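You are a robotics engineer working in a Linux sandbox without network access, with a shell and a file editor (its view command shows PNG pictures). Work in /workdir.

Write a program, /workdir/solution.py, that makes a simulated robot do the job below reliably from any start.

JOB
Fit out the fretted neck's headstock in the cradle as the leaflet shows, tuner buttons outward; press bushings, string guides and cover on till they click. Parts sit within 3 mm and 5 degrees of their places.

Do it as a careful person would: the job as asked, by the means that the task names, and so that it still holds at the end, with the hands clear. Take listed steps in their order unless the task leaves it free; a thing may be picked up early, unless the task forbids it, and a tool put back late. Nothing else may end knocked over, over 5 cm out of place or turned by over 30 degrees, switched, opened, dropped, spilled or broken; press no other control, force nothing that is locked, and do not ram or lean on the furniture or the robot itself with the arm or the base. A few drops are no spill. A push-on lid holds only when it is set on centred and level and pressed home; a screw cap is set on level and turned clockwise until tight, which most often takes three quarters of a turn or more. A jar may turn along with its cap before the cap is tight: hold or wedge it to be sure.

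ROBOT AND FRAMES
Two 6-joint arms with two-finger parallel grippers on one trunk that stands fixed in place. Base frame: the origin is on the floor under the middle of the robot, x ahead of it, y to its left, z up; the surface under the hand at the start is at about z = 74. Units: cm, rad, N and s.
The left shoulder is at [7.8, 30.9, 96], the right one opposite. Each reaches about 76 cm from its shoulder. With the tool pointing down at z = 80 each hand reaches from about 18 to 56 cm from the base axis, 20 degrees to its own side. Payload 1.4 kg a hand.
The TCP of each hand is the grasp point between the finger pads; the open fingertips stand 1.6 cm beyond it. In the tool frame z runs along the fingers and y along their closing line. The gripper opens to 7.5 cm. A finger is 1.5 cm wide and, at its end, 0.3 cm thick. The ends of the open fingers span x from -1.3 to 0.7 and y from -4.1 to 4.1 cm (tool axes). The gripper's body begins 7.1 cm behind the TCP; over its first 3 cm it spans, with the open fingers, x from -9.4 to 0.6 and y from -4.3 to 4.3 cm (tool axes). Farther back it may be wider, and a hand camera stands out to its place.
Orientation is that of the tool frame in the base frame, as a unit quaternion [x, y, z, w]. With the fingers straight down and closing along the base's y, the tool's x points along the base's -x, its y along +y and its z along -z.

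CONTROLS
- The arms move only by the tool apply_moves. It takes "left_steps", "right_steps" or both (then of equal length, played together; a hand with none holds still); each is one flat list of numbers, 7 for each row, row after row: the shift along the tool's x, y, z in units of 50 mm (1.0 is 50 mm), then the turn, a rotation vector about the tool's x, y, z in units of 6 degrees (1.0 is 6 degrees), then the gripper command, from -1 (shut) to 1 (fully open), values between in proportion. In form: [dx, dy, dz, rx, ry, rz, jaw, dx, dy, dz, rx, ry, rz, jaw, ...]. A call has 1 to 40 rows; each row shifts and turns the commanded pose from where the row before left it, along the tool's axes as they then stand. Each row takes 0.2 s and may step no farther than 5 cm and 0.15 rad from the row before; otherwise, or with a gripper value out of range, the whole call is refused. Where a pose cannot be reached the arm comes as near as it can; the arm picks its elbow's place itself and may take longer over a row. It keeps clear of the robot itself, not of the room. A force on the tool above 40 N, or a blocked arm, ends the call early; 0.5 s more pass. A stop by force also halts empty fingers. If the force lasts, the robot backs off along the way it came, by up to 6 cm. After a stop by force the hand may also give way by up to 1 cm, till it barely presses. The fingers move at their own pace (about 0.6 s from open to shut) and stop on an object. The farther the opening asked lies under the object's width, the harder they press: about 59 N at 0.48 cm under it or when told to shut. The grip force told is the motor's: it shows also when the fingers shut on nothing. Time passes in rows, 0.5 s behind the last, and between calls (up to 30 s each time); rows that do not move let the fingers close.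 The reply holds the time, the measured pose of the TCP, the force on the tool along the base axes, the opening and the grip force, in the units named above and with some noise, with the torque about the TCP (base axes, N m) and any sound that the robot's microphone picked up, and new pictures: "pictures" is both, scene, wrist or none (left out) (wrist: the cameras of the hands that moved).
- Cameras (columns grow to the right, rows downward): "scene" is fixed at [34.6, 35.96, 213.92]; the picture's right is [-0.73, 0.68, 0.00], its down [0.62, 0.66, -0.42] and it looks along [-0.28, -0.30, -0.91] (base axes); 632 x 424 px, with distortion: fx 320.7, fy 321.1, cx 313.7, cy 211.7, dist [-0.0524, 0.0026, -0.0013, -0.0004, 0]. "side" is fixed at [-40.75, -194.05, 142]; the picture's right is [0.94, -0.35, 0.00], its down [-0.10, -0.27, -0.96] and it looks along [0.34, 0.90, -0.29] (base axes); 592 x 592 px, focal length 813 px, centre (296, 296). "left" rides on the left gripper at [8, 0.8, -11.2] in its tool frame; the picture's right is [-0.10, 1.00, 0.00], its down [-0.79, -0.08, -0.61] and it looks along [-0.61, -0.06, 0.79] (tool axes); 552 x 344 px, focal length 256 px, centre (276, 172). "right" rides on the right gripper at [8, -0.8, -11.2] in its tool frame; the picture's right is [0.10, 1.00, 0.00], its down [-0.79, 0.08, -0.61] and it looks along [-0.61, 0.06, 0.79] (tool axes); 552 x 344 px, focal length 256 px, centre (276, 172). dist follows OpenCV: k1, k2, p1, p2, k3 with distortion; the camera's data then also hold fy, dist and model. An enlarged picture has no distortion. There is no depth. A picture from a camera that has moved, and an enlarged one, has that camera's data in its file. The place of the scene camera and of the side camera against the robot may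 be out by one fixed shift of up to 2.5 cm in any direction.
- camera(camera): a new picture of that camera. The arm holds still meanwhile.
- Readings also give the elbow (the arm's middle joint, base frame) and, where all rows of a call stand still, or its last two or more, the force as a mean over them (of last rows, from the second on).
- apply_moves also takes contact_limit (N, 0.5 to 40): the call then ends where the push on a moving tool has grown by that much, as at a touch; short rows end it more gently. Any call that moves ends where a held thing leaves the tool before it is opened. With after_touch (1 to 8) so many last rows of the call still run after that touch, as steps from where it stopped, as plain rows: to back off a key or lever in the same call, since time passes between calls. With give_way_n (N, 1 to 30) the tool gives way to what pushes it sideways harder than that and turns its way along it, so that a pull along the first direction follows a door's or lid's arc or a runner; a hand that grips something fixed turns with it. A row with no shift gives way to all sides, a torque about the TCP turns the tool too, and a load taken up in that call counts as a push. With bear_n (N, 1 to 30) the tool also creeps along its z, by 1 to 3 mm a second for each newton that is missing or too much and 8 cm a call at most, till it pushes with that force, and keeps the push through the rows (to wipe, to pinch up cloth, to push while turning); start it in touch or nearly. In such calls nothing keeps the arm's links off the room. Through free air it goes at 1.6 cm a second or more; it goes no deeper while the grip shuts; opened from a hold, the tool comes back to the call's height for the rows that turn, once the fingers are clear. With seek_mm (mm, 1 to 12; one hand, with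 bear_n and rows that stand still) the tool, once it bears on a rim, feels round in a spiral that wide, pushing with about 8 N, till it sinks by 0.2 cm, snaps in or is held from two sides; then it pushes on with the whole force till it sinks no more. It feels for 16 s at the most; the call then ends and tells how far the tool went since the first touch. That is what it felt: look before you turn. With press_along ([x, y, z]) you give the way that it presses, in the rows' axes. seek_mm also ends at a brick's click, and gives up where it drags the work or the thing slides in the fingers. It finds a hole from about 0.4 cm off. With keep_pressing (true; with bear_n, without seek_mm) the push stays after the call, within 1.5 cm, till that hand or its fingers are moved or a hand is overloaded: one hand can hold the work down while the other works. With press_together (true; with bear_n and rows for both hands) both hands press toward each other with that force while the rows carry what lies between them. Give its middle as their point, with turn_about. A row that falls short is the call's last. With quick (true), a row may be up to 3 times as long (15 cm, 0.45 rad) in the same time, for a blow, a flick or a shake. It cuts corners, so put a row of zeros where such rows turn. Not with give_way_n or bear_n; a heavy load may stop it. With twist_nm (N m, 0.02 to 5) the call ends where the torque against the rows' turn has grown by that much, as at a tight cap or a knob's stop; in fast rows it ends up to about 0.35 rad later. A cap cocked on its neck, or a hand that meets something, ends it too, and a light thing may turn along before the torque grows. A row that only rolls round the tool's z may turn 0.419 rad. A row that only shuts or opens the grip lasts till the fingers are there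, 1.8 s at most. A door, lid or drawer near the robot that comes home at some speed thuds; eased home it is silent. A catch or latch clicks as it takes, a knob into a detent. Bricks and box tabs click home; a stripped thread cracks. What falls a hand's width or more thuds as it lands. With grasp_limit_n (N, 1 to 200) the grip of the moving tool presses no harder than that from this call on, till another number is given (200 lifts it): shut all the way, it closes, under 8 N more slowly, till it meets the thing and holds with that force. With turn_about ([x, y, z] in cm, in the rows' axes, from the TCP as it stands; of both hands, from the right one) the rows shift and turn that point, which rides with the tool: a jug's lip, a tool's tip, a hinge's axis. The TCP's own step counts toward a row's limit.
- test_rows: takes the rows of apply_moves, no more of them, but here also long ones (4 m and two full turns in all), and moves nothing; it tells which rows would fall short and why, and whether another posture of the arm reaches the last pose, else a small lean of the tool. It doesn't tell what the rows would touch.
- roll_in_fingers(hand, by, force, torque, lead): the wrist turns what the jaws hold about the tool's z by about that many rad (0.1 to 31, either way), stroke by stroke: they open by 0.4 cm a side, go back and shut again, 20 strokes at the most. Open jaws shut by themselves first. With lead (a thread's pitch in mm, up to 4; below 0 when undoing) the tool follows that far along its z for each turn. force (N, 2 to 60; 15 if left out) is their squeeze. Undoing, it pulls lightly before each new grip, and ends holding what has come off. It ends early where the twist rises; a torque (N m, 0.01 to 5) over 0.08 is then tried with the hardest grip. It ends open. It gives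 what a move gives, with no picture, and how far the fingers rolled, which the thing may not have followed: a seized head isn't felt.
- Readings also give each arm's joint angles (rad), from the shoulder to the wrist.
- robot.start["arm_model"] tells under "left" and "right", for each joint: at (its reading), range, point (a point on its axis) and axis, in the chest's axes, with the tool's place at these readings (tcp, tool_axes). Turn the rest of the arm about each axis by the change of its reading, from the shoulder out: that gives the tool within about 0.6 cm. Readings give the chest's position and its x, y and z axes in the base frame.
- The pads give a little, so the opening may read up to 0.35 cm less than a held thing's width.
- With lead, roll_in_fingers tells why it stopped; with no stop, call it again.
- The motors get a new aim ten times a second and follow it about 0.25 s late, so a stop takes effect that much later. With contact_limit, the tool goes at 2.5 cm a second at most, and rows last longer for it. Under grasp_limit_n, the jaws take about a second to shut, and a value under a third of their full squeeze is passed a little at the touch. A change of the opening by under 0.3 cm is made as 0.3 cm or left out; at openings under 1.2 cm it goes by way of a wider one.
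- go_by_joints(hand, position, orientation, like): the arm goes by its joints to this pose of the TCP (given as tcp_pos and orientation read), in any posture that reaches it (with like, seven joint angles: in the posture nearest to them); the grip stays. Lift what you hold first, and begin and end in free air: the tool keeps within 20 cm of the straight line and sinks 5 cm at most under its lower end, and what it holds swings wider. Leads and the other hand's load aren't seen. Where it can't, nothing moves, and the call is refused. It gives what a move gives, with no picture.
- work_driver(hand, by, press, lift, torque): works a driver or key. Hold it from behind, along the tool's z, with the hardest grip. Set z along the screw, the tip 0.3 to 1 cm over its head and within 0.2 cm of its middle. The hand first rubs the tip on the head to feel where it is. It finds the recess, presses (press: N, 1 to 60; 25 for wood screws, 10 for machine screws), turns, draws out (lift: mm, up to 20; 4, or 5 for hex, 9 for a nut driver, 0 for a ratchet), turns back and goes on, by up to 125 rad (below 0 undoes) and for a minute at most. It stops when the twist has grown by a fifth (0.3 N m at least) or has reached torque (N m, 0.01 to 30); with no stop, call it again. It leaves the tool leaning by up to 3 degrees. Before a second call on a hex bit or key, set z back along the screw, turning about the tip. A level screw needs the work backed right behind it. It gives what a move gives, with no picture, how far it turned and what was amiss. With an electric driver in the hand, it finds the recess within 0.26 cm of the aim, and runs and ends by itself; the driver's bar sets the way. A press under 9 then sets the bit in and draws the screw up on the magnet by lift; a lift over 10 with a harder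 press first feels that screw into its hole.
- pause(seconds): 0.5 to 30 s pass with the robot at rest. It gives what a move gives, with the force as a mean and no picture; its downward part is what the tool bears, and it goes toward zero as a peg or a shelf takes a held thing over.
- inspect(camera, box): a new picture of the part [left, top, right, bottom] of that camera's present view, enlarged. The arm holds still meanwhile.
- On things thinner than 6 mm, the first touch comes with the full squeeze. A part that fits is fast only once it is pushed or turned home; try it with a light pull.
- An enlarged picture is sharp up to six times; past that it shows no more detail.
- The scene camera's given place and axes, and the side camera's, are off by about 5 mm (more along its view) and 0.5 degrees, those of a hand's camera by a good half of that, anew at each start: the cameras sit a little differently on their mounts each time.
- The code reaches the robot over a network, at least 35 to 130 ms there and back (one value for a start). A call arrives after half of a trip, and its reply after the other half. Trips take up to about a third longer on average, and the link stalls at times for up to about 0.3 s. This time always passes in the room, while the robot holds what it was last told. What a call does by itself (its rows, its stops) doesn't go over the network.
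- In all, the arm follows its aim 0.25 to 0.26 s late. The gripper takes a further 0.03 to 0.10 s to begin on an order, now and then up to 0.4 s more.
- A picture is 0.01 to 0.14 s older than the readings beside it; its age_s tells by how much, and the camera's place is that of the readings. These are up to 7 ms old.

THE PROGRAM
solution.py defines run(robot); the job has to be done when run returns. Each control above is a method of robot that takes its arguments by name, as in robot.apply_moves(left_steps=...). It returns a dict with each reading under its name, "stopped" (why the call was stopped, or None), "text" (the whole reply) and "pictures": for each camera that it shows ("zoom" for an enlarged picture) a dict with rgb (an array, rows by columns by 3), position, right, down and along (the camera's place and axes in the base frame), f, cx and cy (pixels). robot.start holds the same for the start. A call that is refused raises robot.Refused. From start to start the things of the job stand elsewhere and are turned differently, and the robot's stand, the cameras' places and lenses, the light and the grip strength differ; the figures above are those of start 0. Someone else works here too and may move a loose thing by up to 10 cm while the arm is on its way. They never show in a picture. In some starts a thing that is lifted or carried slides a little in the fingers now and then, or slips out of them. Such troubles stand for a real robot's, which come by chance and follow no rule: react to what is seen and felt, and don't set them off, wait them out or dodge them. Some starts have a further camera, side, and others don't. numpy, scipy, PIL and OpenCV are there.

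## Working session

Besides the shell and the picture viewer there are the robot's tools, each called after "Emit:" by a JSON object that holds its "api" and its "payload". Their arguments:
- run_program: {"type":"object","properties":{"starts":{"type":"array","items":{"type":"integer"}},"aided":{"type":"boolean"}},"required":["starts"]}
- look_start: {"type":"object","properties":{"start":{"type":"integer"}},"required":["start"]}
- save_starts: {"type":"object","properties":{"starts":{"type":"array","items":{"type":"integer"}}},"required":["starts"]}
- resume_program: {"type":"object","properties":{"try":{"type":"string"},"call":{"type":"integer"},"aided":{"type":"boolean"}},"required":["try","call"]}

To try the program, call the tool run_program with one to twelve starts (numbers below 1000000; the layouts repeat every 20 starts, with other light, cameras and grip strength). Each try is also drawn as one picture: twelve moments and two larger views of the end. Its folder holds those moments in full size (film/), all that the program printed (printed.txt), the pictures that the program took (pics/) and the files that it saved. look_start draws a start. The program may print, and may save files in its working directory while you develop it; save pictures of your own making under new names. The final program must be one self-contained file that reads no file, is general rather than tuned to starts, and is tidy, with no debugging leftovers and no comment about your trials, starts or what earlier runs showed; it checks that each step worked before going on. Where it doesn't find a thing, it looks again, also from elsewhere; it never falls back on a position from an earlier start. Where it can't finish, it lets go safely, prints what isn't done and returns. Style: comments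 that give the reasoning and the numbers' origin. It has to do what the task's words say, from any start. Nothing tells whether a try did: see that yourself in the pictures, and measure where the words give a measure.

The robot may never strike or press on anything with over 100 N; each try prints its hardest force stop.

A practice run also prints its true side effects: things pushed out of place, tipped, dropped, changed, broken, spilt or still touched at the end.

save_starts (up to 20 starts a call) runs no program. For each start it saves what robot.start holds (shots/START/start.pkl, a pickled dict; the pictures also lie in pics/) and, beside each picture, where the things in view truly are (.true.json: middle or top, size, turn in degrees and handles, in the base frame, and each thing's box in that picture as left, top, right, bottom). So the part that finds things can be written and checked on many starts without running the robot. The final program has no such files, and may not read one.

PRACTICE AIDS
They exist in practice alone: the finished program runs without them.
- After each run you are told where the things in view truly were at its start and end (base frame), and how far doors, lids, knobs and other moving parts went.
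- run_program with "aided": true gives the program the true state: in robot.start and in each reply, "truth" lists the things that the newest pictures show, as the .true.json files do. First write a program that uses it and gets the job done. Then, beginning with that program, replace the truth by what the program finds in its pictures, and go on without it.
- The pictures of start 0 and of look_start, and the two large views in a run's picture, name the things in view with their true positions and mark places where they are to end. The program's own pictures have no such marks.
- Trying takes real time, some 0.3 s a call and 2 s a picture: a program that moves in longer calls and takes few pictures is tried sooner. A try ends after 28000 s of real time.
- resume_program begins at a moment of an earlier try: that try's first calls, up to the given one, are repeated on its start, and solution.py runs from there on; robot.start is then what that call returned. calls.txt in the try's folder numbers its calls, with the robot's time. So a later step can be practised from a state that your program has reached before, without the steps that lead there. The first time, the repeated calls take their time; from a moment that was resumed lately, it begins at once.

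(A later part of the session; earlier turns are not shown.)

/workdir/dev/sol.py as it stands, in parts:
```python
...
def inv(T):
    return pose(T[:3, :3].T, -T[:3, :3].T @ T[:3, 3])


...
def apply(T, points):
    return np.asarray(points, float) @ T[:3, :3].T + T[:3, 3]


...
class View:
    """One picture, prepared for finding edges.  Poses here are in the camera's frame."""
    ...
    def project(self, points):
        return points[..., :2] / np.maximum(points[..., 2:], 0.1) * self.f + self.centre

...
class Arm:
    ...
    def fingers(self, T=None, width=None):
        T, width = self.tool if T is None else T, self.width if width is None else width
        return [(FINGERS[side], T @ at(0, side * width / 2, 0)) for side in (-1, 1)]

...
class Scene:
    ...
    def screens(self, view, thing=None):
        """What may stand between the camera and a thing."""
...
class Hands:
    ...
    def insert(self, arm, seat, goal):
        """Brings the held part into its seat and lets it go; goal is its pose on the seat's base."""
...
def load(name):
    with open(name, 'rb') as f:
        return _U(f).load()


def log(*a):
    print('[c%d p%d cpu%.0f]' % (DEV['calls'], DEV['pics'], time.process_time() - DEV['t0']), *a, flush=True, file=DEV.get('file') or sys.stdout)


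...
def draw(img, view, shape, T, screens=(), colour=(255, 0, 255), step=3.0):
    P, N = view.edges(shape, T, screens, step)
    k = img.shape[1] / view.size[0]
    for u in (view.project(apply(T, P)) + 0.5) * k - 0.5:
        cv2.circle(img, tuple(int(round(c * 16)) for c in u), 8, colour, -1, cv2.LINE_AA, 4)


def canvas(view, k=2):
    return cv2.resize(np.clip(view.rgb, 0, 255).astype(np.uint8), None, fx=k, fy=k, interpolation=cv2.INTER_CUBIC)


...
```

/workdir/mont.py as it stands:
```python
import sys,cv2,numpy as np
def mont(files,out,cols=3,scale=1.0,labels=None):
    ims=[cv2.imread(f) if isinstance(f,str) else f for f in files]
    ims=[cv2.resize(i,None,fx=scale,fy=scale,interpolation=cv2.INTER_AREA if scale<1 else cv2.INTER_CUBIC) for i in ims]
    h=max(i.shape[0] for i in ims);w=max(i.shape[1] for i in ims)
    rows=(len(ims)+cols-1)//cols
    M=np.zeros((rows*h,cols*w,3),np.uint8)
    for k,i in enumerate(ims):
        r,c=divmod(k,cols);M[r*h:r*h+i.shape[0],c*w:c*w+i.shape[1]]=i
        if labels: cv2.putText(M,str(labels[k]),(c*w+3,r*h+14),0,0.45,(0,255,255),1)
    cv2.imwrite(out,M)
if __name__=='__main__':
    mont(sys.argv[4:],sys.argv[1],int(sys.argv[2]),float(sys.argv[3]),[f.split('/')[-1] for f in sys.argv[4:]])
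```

```bash
cd /workdir && cat > dev/lg.sh <<'E'
#!/bin/bash
# lg.sh folder from-pattern [lines]
awk -v p="$2" '$0 ~ p {f=1} f' /workdir/runs/$1/log.txt | grep -v "TEXT taken\|TEXT stops so far: [0-9]*$" | sed 's/ sd \[[^]]*\]//; s/TRUTH.*//; s/ cpu[0-9]*//; s/  */ /g' | cut -c1-170 | head -${3:-100}
E
chmod +x dev/lg.sh; dev/lg.sh 019_start15 "PLAN neck" 135 | grep -v "confirm\|grip\| move"; echo; dev/lg.sh 019_start7 "PLAN neck" 100 | grep -v "confirm\|grip\| move" | head -64
```

```text
[c450 p164] PLAN neck [ 30.8 -26.8 75.4] right cost 1.0 hold 0 yaw 89 pitch -25 open 5.8 seat [0. 0. 3.]
[c468 p170] creep [ 0. 0.3 0. 4.6 5.8 -0.1] got [-0.7 -0.4 -1. 4.9 4.4 0.4] tcp [-0.006 -0.078 0.093] in 5 left [ 0. 1.5 0. 0.8 1.4 -0.1]
[c473 p173] held [-0.07 -0. 0.5 ] tilt 1.5
[c473 p173] INSERT neck [0. 0. 3.]
[c478 p173] watch from [18.8 15.8 99.2] worker eye [ 47.5 -22.1 96.4] [ 46.83 -19.65 82.96] lean24
[c480 p175] observe 2 xy [0.047 0.233] h 3.946 tilt 0.7 turn 0.1 
[c486 p177] observe 2 xy [-0.201 0.065] h 2.989 tilt 0.3 turn 0.2 
[c494 p177] creep [ 0. 0. 0. -7.8 6.4 4.7] got [ 2.5 0.5 -2.7 -6.2 -0.7 8.2] tcp [ 0.103 0.202 -0.023] in 8 left [ 0. 0. 0. 1.5 10.3 0.4]
[c496 p179] observe 2 xy [0.077 0.18 ] h 3.077 tilt 0.7 turn 0.2 
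[c504 p179] creep [ 0. 0. 0. -0. 8.2 -1.3] got [-0.2 0.3 -1.9 0.9 1.3 -2.7] tcp [0.044 0.004 0.033] in 8 left [0. 0. 0. 0.7 7. 2.1]
[c506 p181] observe 2 xy [-0.002 0.175] h 3.064 tilt 0.5 turn 0.0 
[c514 p181] creep [ 0. 0. 0. -0.3 6.9 2.7] got [-0.7 -0.6 0.6 -3.2 2.9 2.2] tcp [ 0.064 -0.027 0.011] in 8 left [0. 0. 0. 2. 3.6 0.2]
[c516 p183] observe 2 xy [0.133 0.175] h 3.041 tilt 0.8 turn 0.1 
[c524 p183] creep [ 0. 0. 0. 2.9 4.6 -0.6] got [ 2.4 0.4 -3.2 5.5 1.1 0.9] tcp [-0.051 0.073 0.08 ] in 8 left [0. 0. 0. 0.9 6.4 2.6]
[c526 p185] observe 2 xy [0.009 0.181] h 3.058 tilt 0.6 turn 0.0 
[c528 p185] push 2.0 0 [ 0. 12.6 0. -0. 0. 0. ] got [ 0.2 11.1 1.3 -2.2 -0.8 0.9] tcp [-0.14 -0.053 -0.477] in 2
[c530 p187] observe 2 xy [-0.121 0.12 ] h 2.506 tilt 0.0 turn 0.0 
[c532 p187] push 4.0 0.0 [ -3.5 17.2 4.5 -22.2 0.9 -3.9] got [ -4. 16.8 11.7 -41.1 -0.7 -5.4] tcp [ 0.285 -0.039 -1.136] in 2
[c534 p189] observe 2 xy [0.081 0.208] h 1.487 tilt 0.6 turn 0.2 
[c536 p189] push 4.0 0.0 [-2.3 15.7 4.8 -9.5 1.1 0.9] got [ 0.5 18.8 11.5 -21.4 2.5 -0.2] tcp [-0.149 -0.134 -1.044] in 2
[c538 p191] observe 2 xy [-0.094 0.054] h 0.267 tilt 0.1 turn 0.2 
[c543 p191] push 4.0 0.0 [-2.1 8.7 -0.4 -6.8 -2.2 1.1] got [-0.7 6.7 -6.3 3.8 0.8 1.4] tcp [ 0.012 -0.048 -0.122] in 5
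[c545 p193] observe 2 xy [-0.047 0.034] h 0.102 tilt 0.2 turn 0.2 
[c550 p193] push 4.0 0.0 [ -1.7 2.3 6.5 -10.5 -3.2 0.4] got [ 0.8 0.1 1.2 -1.1 2.7 0.3] tcp [ 0.001 -0.02 -0.013] in 5
[c552 p195] observe 2 xy [-0.034 0.011] h 0.090 tilt 0.3 turn 0.2 
[c558 p195] push 4.0 0.008 [-1.6 3.6 3.8 -7.8 -4.7 0.2] got [ 3.9 2.8 2.2 -1.4 15. 6.1] tcp [-0.011 -0.068 -0.016] in 6
[c560 p197] observe 2 xy [-0.031 -0.074] h 0.058 tilt 0.6 turn 0.2 
[c560 p197] let go
[c564 p199] observe 2 xy [-0.043 -0.067] h 0.055 tilt 0.6 turn 0.2 
[c564 p199] CHECK neck done
[c564 p199] CHECKPOINT 564 time None
[c564 p199] PLAN bushing [25.4 12.2 74.8] left cost 0.0 hold 0 yaw 300 pitch 0 open 2.5 seat [3.8 2.4 0.6]
[c568 p200] SETBACK the bushing is not where it was [25.382 12.24 74.823]
[c568 p200] RECOVER [25.382 12.24 74.823]
[c576 p202] take_in [28.7 5.8 74.8] TAKEN bushing w7.4 s0.75 tilt0 lev1 shown1.00
[c576 p202] CHECKPOINT 576 time None
[c576 p202] PLAN bushing [43. 20.9 76.2] left cost 0.1 hold 0 yaw 330 pitch 0 open 2.5 seat [3.8 2.4 0.6]
[c592 p205] creep [ 0. 1.1 0. -7.4 2.5 -1. ] got [ 0.9 0.2 0.7 -6.4 2.8 0.1] tcp [ 0.117 0.01 -0.057] in 7 left [ 0. 0.2 0. -2. 0.2 -0.1]
[c596 p207] held [ 0.09 -0. 1.24] tilt 2.0
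[c596 p207] INSERT bushing [3.8 2.4 0.6]
[c601 p207] watch from [27.9 -8.1 85.6] worker eye [39.8 16.5 93.8] [44.8 10.03 83.34] lean2
[c603 p209] observe 2 xy [-0.069 0.055] h 3.532 tilt 0.7 turn 0.0 
[c606 p211] observe 2 xy [-0.066 0.055] h 2.516 tilt 0.7 turn 0.0 
[c613 p211] creep [ 0. 0. 0. -9.4 -1. -0.3] got [-0.9 0.8 0.6 -8.6 -2.2 -0. ] tcp [ 0.158 -0.092 -0.095] in 7 left [ 0. 0. 0. -0.9 -0.4 0. ]
[c615 p213] observe 1 xy [ 0.094 -0.083] h 2.427 tilt 0.5 turn 0.0 
[c617 p213] push 2.0 0 [ 0. 14.9 0. -0. 0. -0. ] got [ 1.3 12.6 0.1 -0.2 -0.2 0.3] tcp [-0.178 0.038 -0.524] in 2
[c619 p215] observe 2 xy [-0.051 -0.012] h 1.901 tilt 0.5 turn 0.0 
[c621 p215] push 4.0 0.0 [ 2.2 19.4 1.6 -15.5 5.9 -3.3] got [ 4.2 14.4 5.6 -17.7 6.4 -3. ] tcp [-0.002 -0.126 -0.785] in 2
[c623 p217] observe 1 xy [-0.039 -0.007] h 1.082 tilt 0.9 turn 0.0 
[c623 p217] let go
[c627 p219] observe 1 xy [-0.15 0.244] h 0.692 tilt 0.9 turn 0.0 
[c627 p219] SETBACK the bushing is not in its seat [44.556 10.337 79.204]
[c627 p219] RECOVER [44.556 10.337 79.204]
[c633 p220] CHECKPOINT 633 time None
[c633 p220] PLAN bushing [28.6 5.7 74.8] left cost 0.1 hold 0 yaw 315 pitch 10 open 2.5 seat [0. 2.4 0.6]
[c660 p224] held [ 0.16 -0. 1.18] tilt 0.8
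[c660 p224] INSERT bushing [0. 2.4 0.6]
[c664 p224] watch from [ 38.7 -18. 85.8] worker eye [36.4 12.1 92.2] [44.4 6.29 83.23] lean11
[c666 p226] observe 1 xy [-0.194 -0.09 ] h 3.463 tilt 0.2 turn 0.0 
[c669 p228] observe 1 xy [0.162 0.04 ] h 2.518 tilt 0.2 turn 0.0 
[c677 p228] creep [ 0. 0. 0. -1.9 -6.1 1.5] got [ -0.7 0.1 -1.5 1.4 -10.8 0.9] tcp [-0.061 -0.146 0.041] in 8 left [ 0. 0. 0. -1.5 3.1 -0.8]
[c679 p230] observe 1 xy [ 0.058 -0.124] h 2.555 tilt 0.7 turn 0.0 
[c687 p230] creep [ 0. 0. 0. -2.5 3.9 -1. ] got [ 1.4 0.5 -4.4 1.3 3.4 0.2] tcp [ 0.084 -0.067 0.082] in 8 left [ 0. 0. 0. 0.7 4.3 -1.1]
[c689 p232] observe 1 xy [ 0.165 -0.13 ] h 2.613 tilt 0.5 turn 0.0 
[c691 p232] push 2.0 0 [ 0. 18.9 0. -0. 0. -0. ] got [-0. 15.4 0.2 -0.3 -0.8 -0. ] tcp [-0.185 0.085 -0.665] in 2
[c693 p234] observe 1 xy [-0.049 0.004] h 1.924 tilt 0.6 turn 0.0 
[c695 p234] push 4.0 0.0 [ 1.8 5.4 28.1 -41.9 5.3 0.7] got [ 4.1 8. 26.8 -42.6 8.5 0.7] tcp [-0.001 -0.094 -0.986] in 2
[c697 p236] observe 1 xy [0.009 0.019] h 0.953 tilt 0.3 turn 0.0 
[c697 p236] let go
[c701 p238] observe 2 xy [0.035 0.011] h 0.116 tilt 1.2 turn 0.0 
[c701 p238] CHECK bushing not yet
[c701 p238] CHECKPOINT 701 time None
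[c701 p238] PRESS bushing
[c704 p238] watch from [ 38.8 -17.9 85.8] worker eye [37.1 11.7 92. ] [44.99 6.19 82.86] lean10
[c706 p240] observe 2 xy [0.03 0.013] h 0.114 tilt 1.3 turn 0.0 
[c712 p242] observe 1 xy [0.028 0.017] h 0.115 tilt 1.5 turn 0.0 
[c720 p242] creep [ 0. 0. 0. -10.1 -0.8 0.3] got [-1.9 0.7 -2.5 -5.2 -5.1 -0.2] tcp [ 0.189 -0.095 0.046] in 8 left [ 0. 0. 0. -2.1 -1.2 0.3]
[c722 p244] observe 1 xy [0.025 0.019] h 0.115 tilt 1.7 turn 0.0 
[c723 p244] creep [ 0. 0. 0. -4.2 2.9 -0.8] got [ 1.3 -0.2 -0.5 -3.7 2.7 -0.3] tcp [ 0.097 -0.057 0.016] in 1 left [ 0. 0. 0. 0.2 2.6 -0.7]
[c725 p246] observe 1 xy [0.023 0.021] h 0.115 tilt 1.8 turn 0.0 
[c727 p246] push 1.0 0 [ 0. 8.3 0. -0. 0. -0. ] got [-0.3 12.4 0. -0.1 -0.4 -0.7] tcp [-0.14 0.104 -0.537] in 2
[c732 p246] push 2.0 0 [ 0.2 9.3 11.1 -20.3 0. 0.2] got [ 0.1 5.2 5.4 -12. -0. 0.1] tcp [ 0.043 -0.028 -0.355] in 5
[c733 p246] bear 8 got [ 0.1 3.7 2. -1. 0.3 -0.5] tcp [-0.055 0.043 -0.171] in 1 F [0.2, -1.2, 10.3] 
[c734 p246] bear 14 got [ 2. 2.2 1. -1.3 2.7 1. ] tcp [-0.043 -0.02 -0.122] in 1 F [-1.4, 0.0, 17.9] 
[c735 p246] TEXT heard: snap
[c735 p246] bear 20 got [-0.2 5.1 0.1 -2.6 -0.3 -1.2] tcp [-0.009 0.006 -0.225] in 1 F [-3.9, 1.3, 25.1] 
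[c736 p246] bear 26 got [ 0.8 11.1 7.1 -0.2 0.5 -0.3] tcp [-0.345 0.19 -0.645] in 1 F [-1.4, 0.3, 29.6] 
[c737 p246] STOPPED stopped in row 4 (left hand): the arm was blocked (hand on something outside); the commanded pose is now the measured one
[c737 p246] TEXT stops so far: 1 / stopped in row 4 (left hand): the arm was blocked (hand on something outside); the commanded pose is now the measured one
[c737 p246] SETBACK the left arm stopped in row 4 (left hand): the arm was blocked (hand on something outside); the commanded pose is now the measured one
[c737 p246] RECOVER None

[c480 p156] PLAN neck [ 26.9 -44.2 75.4] right cost 1.7 hold 0 yaw 86 pitch -30 open 5.8 seat [0. 0. 3.]
[c501 p162] creep [ 0. -11.7 0. -8.5 -2.5 -1.9] got [ -4.5 -17.1 3.9 -11.9 -8.5 -1. ] tcp [ 0.377 -0.02 0.228] in 7 left [ 0. 0.8 0. -2.1 -1.1 -0.5]
[c506 p165] held [-0.18 -0. 0.47] tilt 0.9
[c506 p165] INSERT neck [0. 0. 3.]
[c512 p165] watch from [29.1 6.4 97.7] worker eye [ 42.9 -35.8 96.5] [ 42.06 -34.03 83.19] lean29
[c514 p167] observe 2 xy [0.238 0.013] h 4.337 tilt 0.6 turn 0.0 
[c517 p169] observe 2 xy [0.011 0.006] h 3.065 tilt 0.2 turn 0.2 
[c523 p169] creep [ 0. 0. 0. -9.7 3. -3.4] got [ -2.9 1.3 -1.5 -11. -0.4 -8.1] tcp [ 0.248 -0.04 -0.071] in 6 left [0. 0. 0. 1.3 0.9 0.6]
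[c525 p171] observe 2 xy [0.093 0.018] h 3.054 tilt 0.4 turn 0.2 
[c527 p171] push 2.0 0 [ 0. 16.8 0. -0. 0. 0. ] got [-0.4 14.5 0.6 0.2 0.6 0. ] tcp [-0.221 -0.073 -0.48 ] in 2
[c529 p173] observe 2 xy [-0.113 -0.013] h 2.540 tilt 0.5 turn 0.2 
[c531 p173] push 4.0 0.0 [ 2.2 18.2 10.2 -32.5 4.5 6.9] got [ 4.4 14.5 10.1 -33.1 0.8 0.9] tcp [ 0.09 0.154 -0.742] in 2
[c533 p175] observe 2 xy [-0.044 0.066] h 1.903 tilt 0.4 turn 0.3 
[c535 p175] push 4.0 0.0 [ 1. 20.7 3.8 -19.2 5.7 7.1] got [ 1.9 23.4 2.7 -21.2 0.3 6.8] tcp [-0.057 0.064 -0.879] in 2
[c537 p177] observe 2 xy [0.002 0.079] h 1.002 tilt 0.3 turn 0.0 
[c541 p177] push 4.0 0.0 [ 0.1 20.6 5.1 -25.2 5.1 0.7] got [ 0.6 17.1 9.1 -25.4 10.5 0. ] tcp [-0.064 -0.124 -0.671] in 4
[c543 p179] observe 2 xy [-0.07 -0.054] h 0.123 tilt 0.2 turn 0.1 
[c548 p179] push 4.0 0.0 [-0.1 8.4 -1.5 -7.5 -3.3 0.5] got [-2.3 1.7 -2.9 3.5 0.5 0.1] tcp [-0.011 -0.076 -0.004] in 5
[c550 p181] observe 2 xy [-0.014 -0.096] h 0.080 tilt 0.3 turn 0.0 
[c556 p181] push 4.0 0.008 [ 0.6 6.3 1.5 -9.8 -4.9 -0.1] got [ 4.3 4.7 1. -4. 14.6 4.7] tcp [ 0.015 -0.024 -0.028] in 6
[c558 p183] observe 2 xy [-0.02 -0.096] h 0.054 tilt 0.4 turn 0.0 
[c558 p183] let go
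[c562 p185] observe 2 xy [-0.031 -0.083] h 0.078 tilt 0.4 turn 0.0 
[c562 p185] CHECK neck done
[c562 p185] CHECKPOINT 562 time None
[c562 p185] PLAN bushing [28.6 -2.4 74.8] right cost 0.0 hold 0 yaw 45 pitch 0 open 2.5 seat [-3.8 2.4 0.6]
[c577 p188] creep [ 0. 5.3 0. 0.6 -5.4 1.3] got [-0.5 2.9 4. -4. -6.7 -0.1] tcp [-0.141 -0.028 -0.186] in 4 left [ 0. -0.3 0. 0.5 -0.2 0.1]
[c581 p189] creep [ 0. 2.4 0. 4.5 -0.6 0.1] got [ 0.5 -0.1 3.5 1.3 -1. -0.1] tcp [-0.121 -0.101 -0.05 ] in 3 left [ 0. 0.3 0. -0.1 0.9 -0.2]
[c585 p191] held [ 0.2 -0. 1.31] tilt 0.8
[c585 p191] INSERT bushing [3.8 2.4 0.6]
[c591 p191] watch from [22.4 13.7 85.9] worker eye [ 34.5 -10.6 94.2] [39.58 -4.15 83.57] lean1
[c593 p193] observe 2 xy [0.164 0.033] h 3.813 tilt 1.1 turn 0.0 
[c599 p195] observe 2 xy [-0.133 0.015] h 2.078 tilt 0.5 turn 0.0 
[c607 p195] creep [ 0. -2.4 0. -3.7 4.8 -1.3] got [-0.5 -3.3 2.1 -5.2 -1.4 0.5] tcp [0.108 0.04 0.081] in 8 left [ 0. -0.1 0. -0.4 3.1 -0.8]
[c609 p197] observe 2 xy [-0.006 0.15 ] h 2.243 tilt 0.1 turn 0.0 
[c611 p197] creep [ 0. 0. 0. 0.5 6.1 -1.5] got [-0.3 0.5 -0.2 -0.2 5.2 -0.1] tcp [ 0.072 -0.095 -0.022] in 2 left [ 0. 0. 0. 0.7 -0.5 0.1]
[c613 p199] observe 2 xy [0.071 0.068] h 2.249 tilt 0.7 turn 0.0 
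[c616 p199] push 2.0 0 [ 0. 11.1 0. -0. 0. -0. ] got [ 0.8 9.7 0.8 -0.8 0.2 -0.3] tcp [-0.097 -0.101 -0.411] in 3
[c618 p201] observe 2 xy [-0.039 -0.039] h 1.878 tilt 0.5 turn 0.0 
[c621 p201] push 4.0 0.0 [ -2.4 6.5 24.5 -38.1 -6.5 -0.3] got [ -5.8 7.7 32.5 -49.1 -12.8 0.2] tcp [ 0.076 -0.057 -1.152] in 3
[c623 p203] observe 2 xy [-0.029 0.009] h 0.740 tilt 0.6 turn 0.0 
[c623 p203] let go
[c627 p205] observe 2 xy [0.004 0.02 ] h 0.138 tilt 1.1 turn 0.0 
[c627 p205] CHECK bushing not yet
[c627 p205] CHECKPOINT 627 time None
[c627 p205] PRESS bushing
[c633 p205] watch from [21.6 14.7 93.5] worker eye [ 36. -12.2 92.4] [39.54 -4.03 82.34] lean5
[c635 p207] observe 2 xy [0.001 0.014] h 0.144 tilt 1.2 turn 0.0 
[c641 p209] observe 1 xy [-0.003 0.011] h 0.143 tilt 1.4 turn 0.0 
[c645 p209] creep [ 0. 0. 0. -3.2 -4.3 0.8] got [ -3. -0.9 0. -3.4 -11.6 -1.3] tcp [0.025 0.106 0.012] in 4 left [ 0. 0. 0. 0.1 0.2 -0.1]
[c647 p211] observe 1 xy [-0.008 0.008] h 0.143 tilt 1.5 turn 0.0 
[c649 p211] creep [ 0. 0. 0. -0.4 5.4 -1.4] got [ 0.2 0.6 -1.1 0.5 7.5 -0.4] tcp [ 0.091 -0.09 0.009] in 2 left [ 0. 0. 0. 0. -1.9 0.4]
[c651 p213] observe 1 xy [-0.011 0.006] h 0.143 tilt 1.6 turn 0.0 
[c653 p213] push 1.0 0 [ 0. 17.9 0. -0. -0. -0. ] got [ 1. 15.8 -0.2 0.3 0.9 0.1] tcp [-0.174 -0.147 -0.639] in 2
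[c655 p213] push 2.0 0 [ 0.3 13.6 14.3 -27.8 0. 0.3] got [ 1.4 8.9 7.4 -28.1 -0.8 0.8] tcp [ 0.198 0.236 -0.587] in 2
[c656 p213] bear 8 got [ 0.8 5.4 2.2 -3.4 -3.4 0.5] tcp [-0.088 -0.012 -0.256] in 1 F [3.9, 2.9, 10.8] 
[c657 p213] bear 14 got [ 1.6 2.9 1.2 -1.7 -2.6 -0.5] tcp [-0.092 0.037 -0.154] in 1 F [2.0, 2.6, 17.5] 
[c658 p213] TEXT heard: snap
[c658 p213] bear 20 got [ 1. 3.7 3.4 -4.9 -0.4 0.5] tcp [-0.064 -0.006 -0.234] in 1 F [0.9, 0.4, 22.6] 
[c659 p213] bear 26 got [ 0.3 11.8 6.4 -1.7 -0.3 -0.3] tcp [-0.282 -0.227 -0.617] in 1 F [-1.8, -1.8, 28.9] 
[c660 p213] STOPPED stopped in row 4 (right hand): the arm was blocked (hand on something outside); the commanded pose is now the measured one
[c660 p213] TEXT stops so far: 1 / stopped in row 4 (right hand): the arm was blocked (hand on something outside); the commanded pose is now the measured one
[c660 p213] SETBACK the right arm stopped in row 4 (right hand): the arm was blocked (hand on something outside); the commanded pose is now the measured one
[c660 p213] RECOVER None
```

```bash
cd /workdir && dev/lg.sh 019_start3 "PLAN neck" 30; echo; tail -22 runs/019_start0/log.txt | cut -c1-250; echo; grep -B6 -A8 "fell short" runs/019_start1/log.txt | cut -c1-250
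```

```text
[c495 p163] PLAN neck [ 37.4 -36.3 75.4] right cost 2.1 hold 0 yaw 90 pitch -25 open 5.8 seat [0. 0. 3.]
[c496 p163] grip right 5.75 -> 5.77
[c504 p165] confirm [ 37.35 -36.26 75.42] in tool [-2.07 -0.25 4.74] 
[c505 p165] move right [ 37.35 -36.13 78.49] lean25 miss [-0.06 0.03 -0.06] in 1
[c507 p167] confirm [ 37.36 -36.27 75.42] in tool [-1.22 -0. 2.82] 
[c508 p167] move right [ 37.36 -36.15 76.24] lean25 miss [0.07 0.03 0.02] in 1
[c510 p169] confirm [ 37.35 -36.28 75.42] in tool [-0.22 0.12 0.87] 
[c511 p169] grip right 0.00 -> 4.73
[c512 p169] move right [ 37.34 -36.14 77.76] lean25 miss [0.58 0.02 0.22] in 1
[c513 p170] held [-0.17 -0. 0.51] tilt 0.7
[c513 p170] INSERT neck [0. 0. 3.]
[c515 p170] SETBACK no clear way for the right arm
[c515 p170] RECOVER None
[c518 p170] move right [ 37.85 -36.14 80.44] lean25 miss [ 0.36 0.01 -0.01] in 1
[c518 p170] SETBACK no room on the bench

[c343 p120 cpu28]     move left [44.41  0.84 80.56] lean14 miss [ 0.02 -0.09  0.28] in 4
[c345 p122 cpu28]   observe 2 xy [ 0.045 -0.066] h 0.949 tilt 0.3 turn 0.7 sd [0.02  0.018 0.019 0.466 0.45  0.483] TRUTH machine head [44.2, 0.5, 78.9] yaw 89.0 tilt 0
[c353 p122 cpu28]     creep [ 0.   0.   0.  -5.9  4.  11.2] got [ 0.2 -0.7 -0.6 -5.9  6.1  7.8] tcp [ 0.162 -0.078  0.042] in 8 left [ 0.   0.   0.   0.5 -0.2  3.8]
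[c355 p124 cpu28]   observe 2 xy [ 0.224 -0.086] h 0.967 tilt 0.7 turn 0.7 sd [0.02  0.017 0.019 0.465 0.442 0.481] TRUTH machine head [44.4, 0.5, 78.9] yaw 89.0 tilt 0
[c357 p124 cpu28]     creep [ 0.   0.   0.  -0.4  0.  13.2] got [-1.1  0.9 -1.4  0.7 -2.1  7.7] tcp [ 0.004 -0.037 -0.007] in 2 left [0.  0.  0.  0.2 0.1 5.3]
[c359 p126 cpu29]   observe 2 xy [ 0.174 -0.177] h 0.974 tilt 0.7 turn 1.1 sd [0.02  0.017 0.018 0.463 0.435 0.484] TRUTH machine head [44.4, 0.4, 78.9] yaw 89.0 tilt 0
[c363 p126 cpu29]     push 2.0 0 [ 0.  19.8  0.  -0.   0.   0. ] got [ 1.4 21.3  0.2 -3.4  1.3  0.7] tcp [-0.22   0.115 -0.969] in 4
[c365 p128 cpu29]   observe 2 xy [-0.059  0.035] h 0.010 tilt 0.4 turn 1.5 sd [0.02  0.017 0.019 0.471 0.439 0.474] TRUTH machine head [44.2, 0.6, 77.9] yaw 89.0 tilt 1
[c365 p128 cpu29]   let go
[c366 p128 cpu29]   grip left 1.33 -> 1.33
[c367 p128 cpu29]     move left [44.36  0.86 82.95] lean14 miss [-0.19  0.16 -0.51] in 1
[c369 p130 cpu29]   observe 2 xy [-0.028  0.054] h -0.028 tilt 0.8 turn 0.7 sd [0.02  0.018 0.019 0.45  0.479 0.44 ] TRUTH machine head [44.1, 0.6, 77.9] yaw 89.0 tilt 0
[c369 p130 cpu29] CHECK machine head done
[c369 p130 cpu29] CHECKPOINT 369 time None
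[c369 p130 cpu29] PLAN machine head [22.8 -1.3 74.8] right cost 0.6 hold 0 yaw 120 pitch 20 open 1.6 seat [ 0.  -2.4  2. ]
[c370 p130 cpu29]   grip right 1.60 -> 1.65
[c373 p131 cpu29] SETBACK the machine head is not where it was [22.78  -1.261 74.804]
[c373 p131 cpu29] RECOVER [22.78  -1.261 74.804]
[c375 p131 cpu29]     move left [44.19  1.   84.98] lean13 miss [-0.16  0.18 -0.55] in 1
[c377 p131 cpu29]     move right [22.62 -1.75 85.06] lean20 miss [0.03 0.06 0.34] in 1
[c391 p131 cpu30] TEXT right hand out of reach, approached as far as the arm can: row 18 (row 18: the arm would meet the other arm; short by 0.6 cm and 0.017 rad)
[c392 p131 cpu30] SETBACK the right arm fell short

[c170 p67 cpu18]   confirm [45.57 32.83 74.8 ] in tool [ 1.58 -0.2   2.71] TRUTH machine head [45.7, 31.4, 75.9] yaw 167.0 tilt 0
[c171 p67 cpu18]   grip left 0.00 -> 0.44
[c172 p67 cpu18]     move left [45.62 33.13 79.41] lean25 miss [-0.32  0.02 -0.29] in 1
[c173 p68 cpu18]   held [0.36 0.01 0.95] tilt 0.6
[c173 p68 cpu18] INSERT machine head [0.  2.4 2. ]
[c177 p68 cpu19] TEXT left hand out of reach, approached as far as the arm can: row 4 (row 4: the arm would meet the other arm; short by 0.9 cm and 0.0 rad)
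[c178 p68 cpu19] SETBACK the left arm fell short
[c178 p68 cpu19] RECOVER None
[c185 p69 cpu19]   held [0.36 0.01 0.95] tilt 0.3
[c186 p69 cpu19]     move left [39.28 -9.73 78.27] lean24 miss [-0.1   0.06 -0.09] in 1
[c191 p69 cpu19]     push 0.5 0 [  0.1   9.    5.1 -14.1   0.    0.1] got [ 2.3  1.1  0.9 -8.7  0.6  0.6] tcp [ 0.014 -0.185 -0.031] in 5
[c191 p69 cpu19]   let go
[c192 p69 cpu19]   grip left 1.34 -> 1.34
[c193 p69 cpu19]     move left [39.19 -9.85 81.22] lean25 miss [-0.05  0.08 -0.35] in 1
[c194 p69 cpu19] CHECKPOINT 194 time 243.2
```

```bash
cd /workdir && python3 mont.py v/a.png 3 0.5 runs/019_start5/ov/{208,209,210,211,222,223,224,225,226,230,231,229}.jpg
```

```text
(no output)
```

View /workdir/v/a.png

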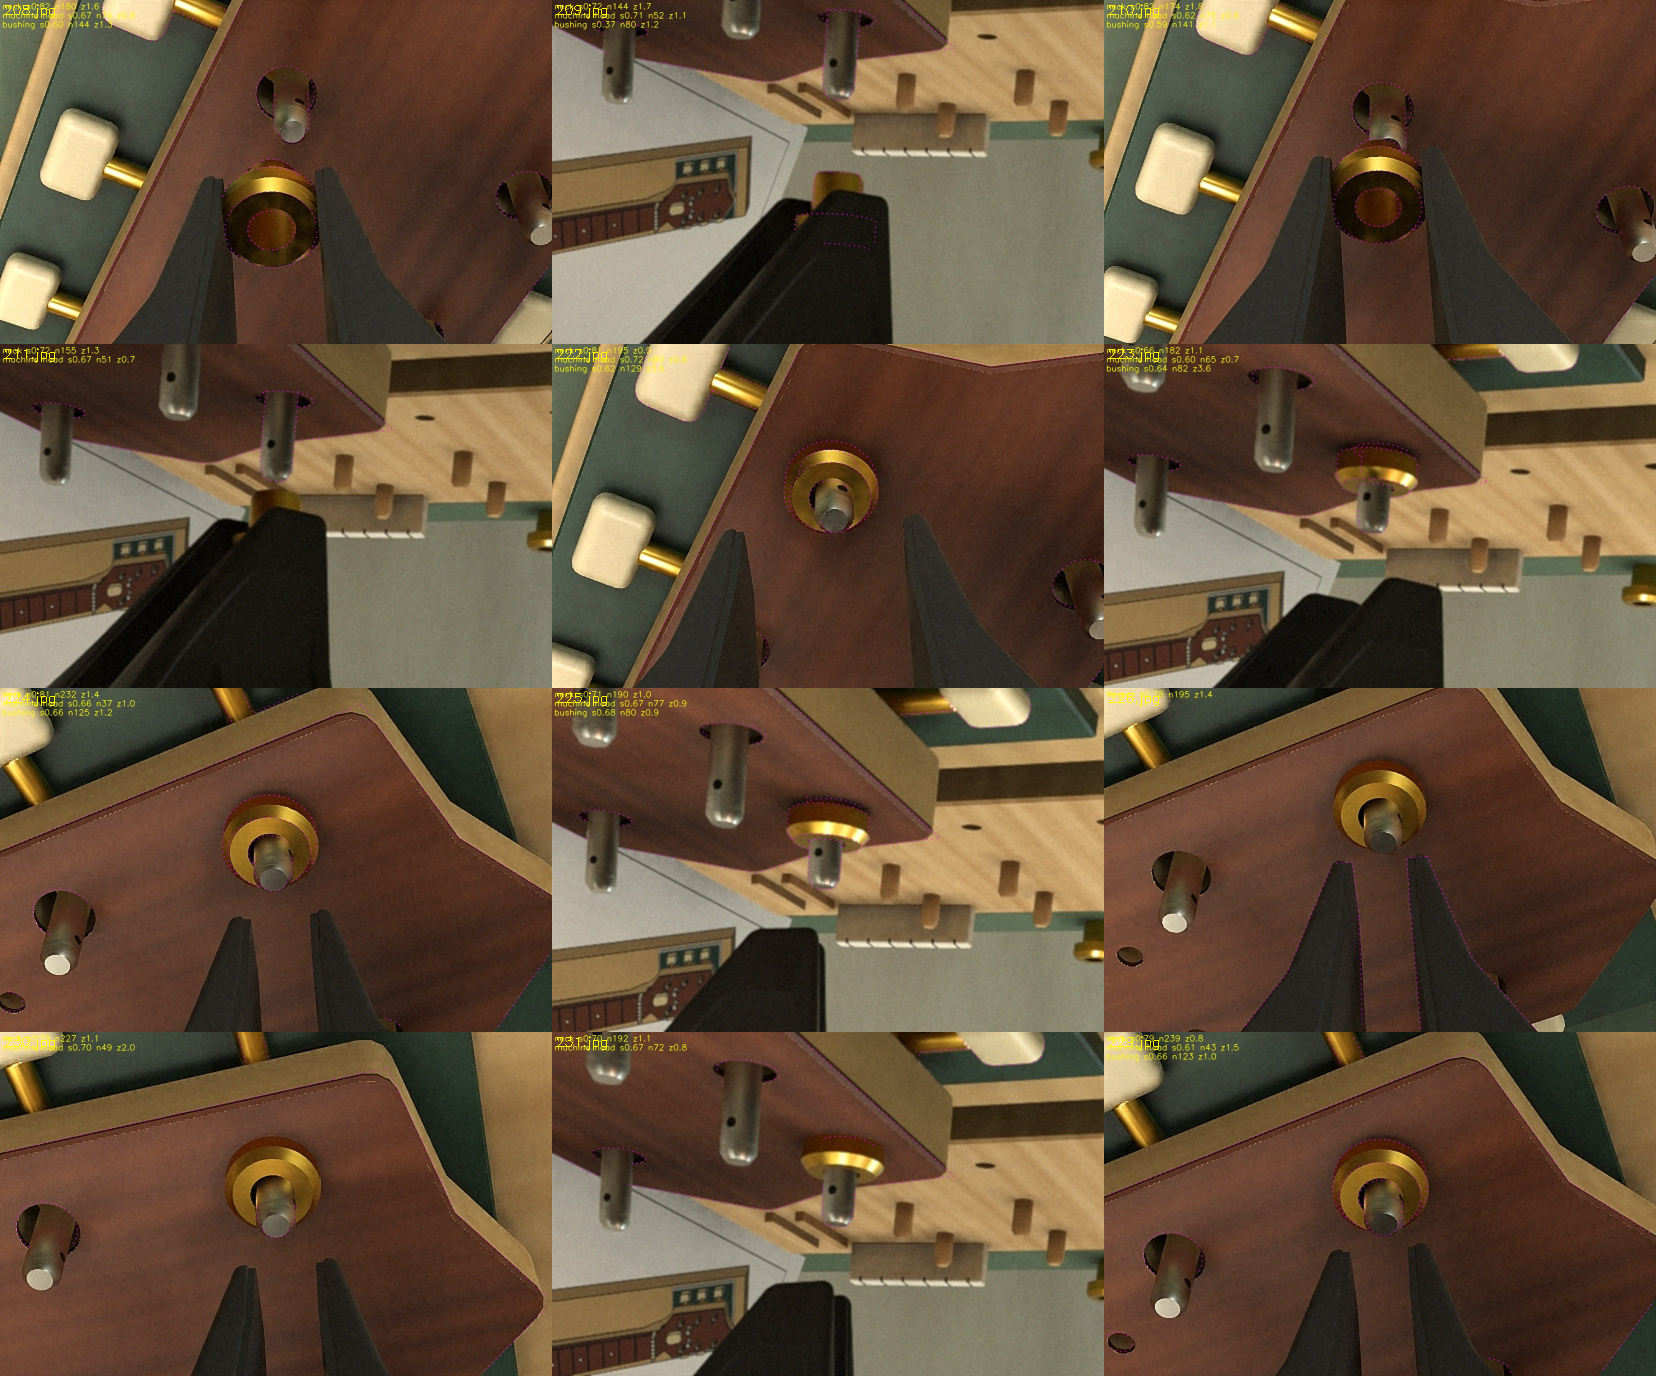

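```bash
cd /workdir && cat > dev/fv.py <<'E'
import sys; sys.path.insert(0,'/workdir/dev')
from data import *
out=[]
for f in sys.argv[1:]:
    d=load(f); S=d['scene']; v=View(d['picture']); v.arm=d['arm']; img=canvas(v,2); back=inv(v.arm.camera)
    for a in S.arms:
        for sh,T in a.fingers():
            for s in sh.solids:
                h=cv2.convexHull(((v.project(apply(back@T,s.corners))+.5)*2).astype(np.int32))
                if apply(back@T,s.corners)[:,2].min()>1: cv2.polylines(img,[h],True,(0,255,0),1)
        if a.held: draw(img,v,a.held.shape,back@a.held.pose,S.screens(v,a.held))
    out.append(img)
while len(out)%2: out.append(out[0]*0)
cv2.imwrite('/workdir/v/a.png',np.vstack([np.hstack(out[i:i+2]) for i in range(0,len(out),2)])[...,::-1])
E
python3 dev/fv.py runs/019_start5/snap/{209,211}.pkl runs/019_start7/snap/{195,199}.pkl
```

```text
(no output)
```

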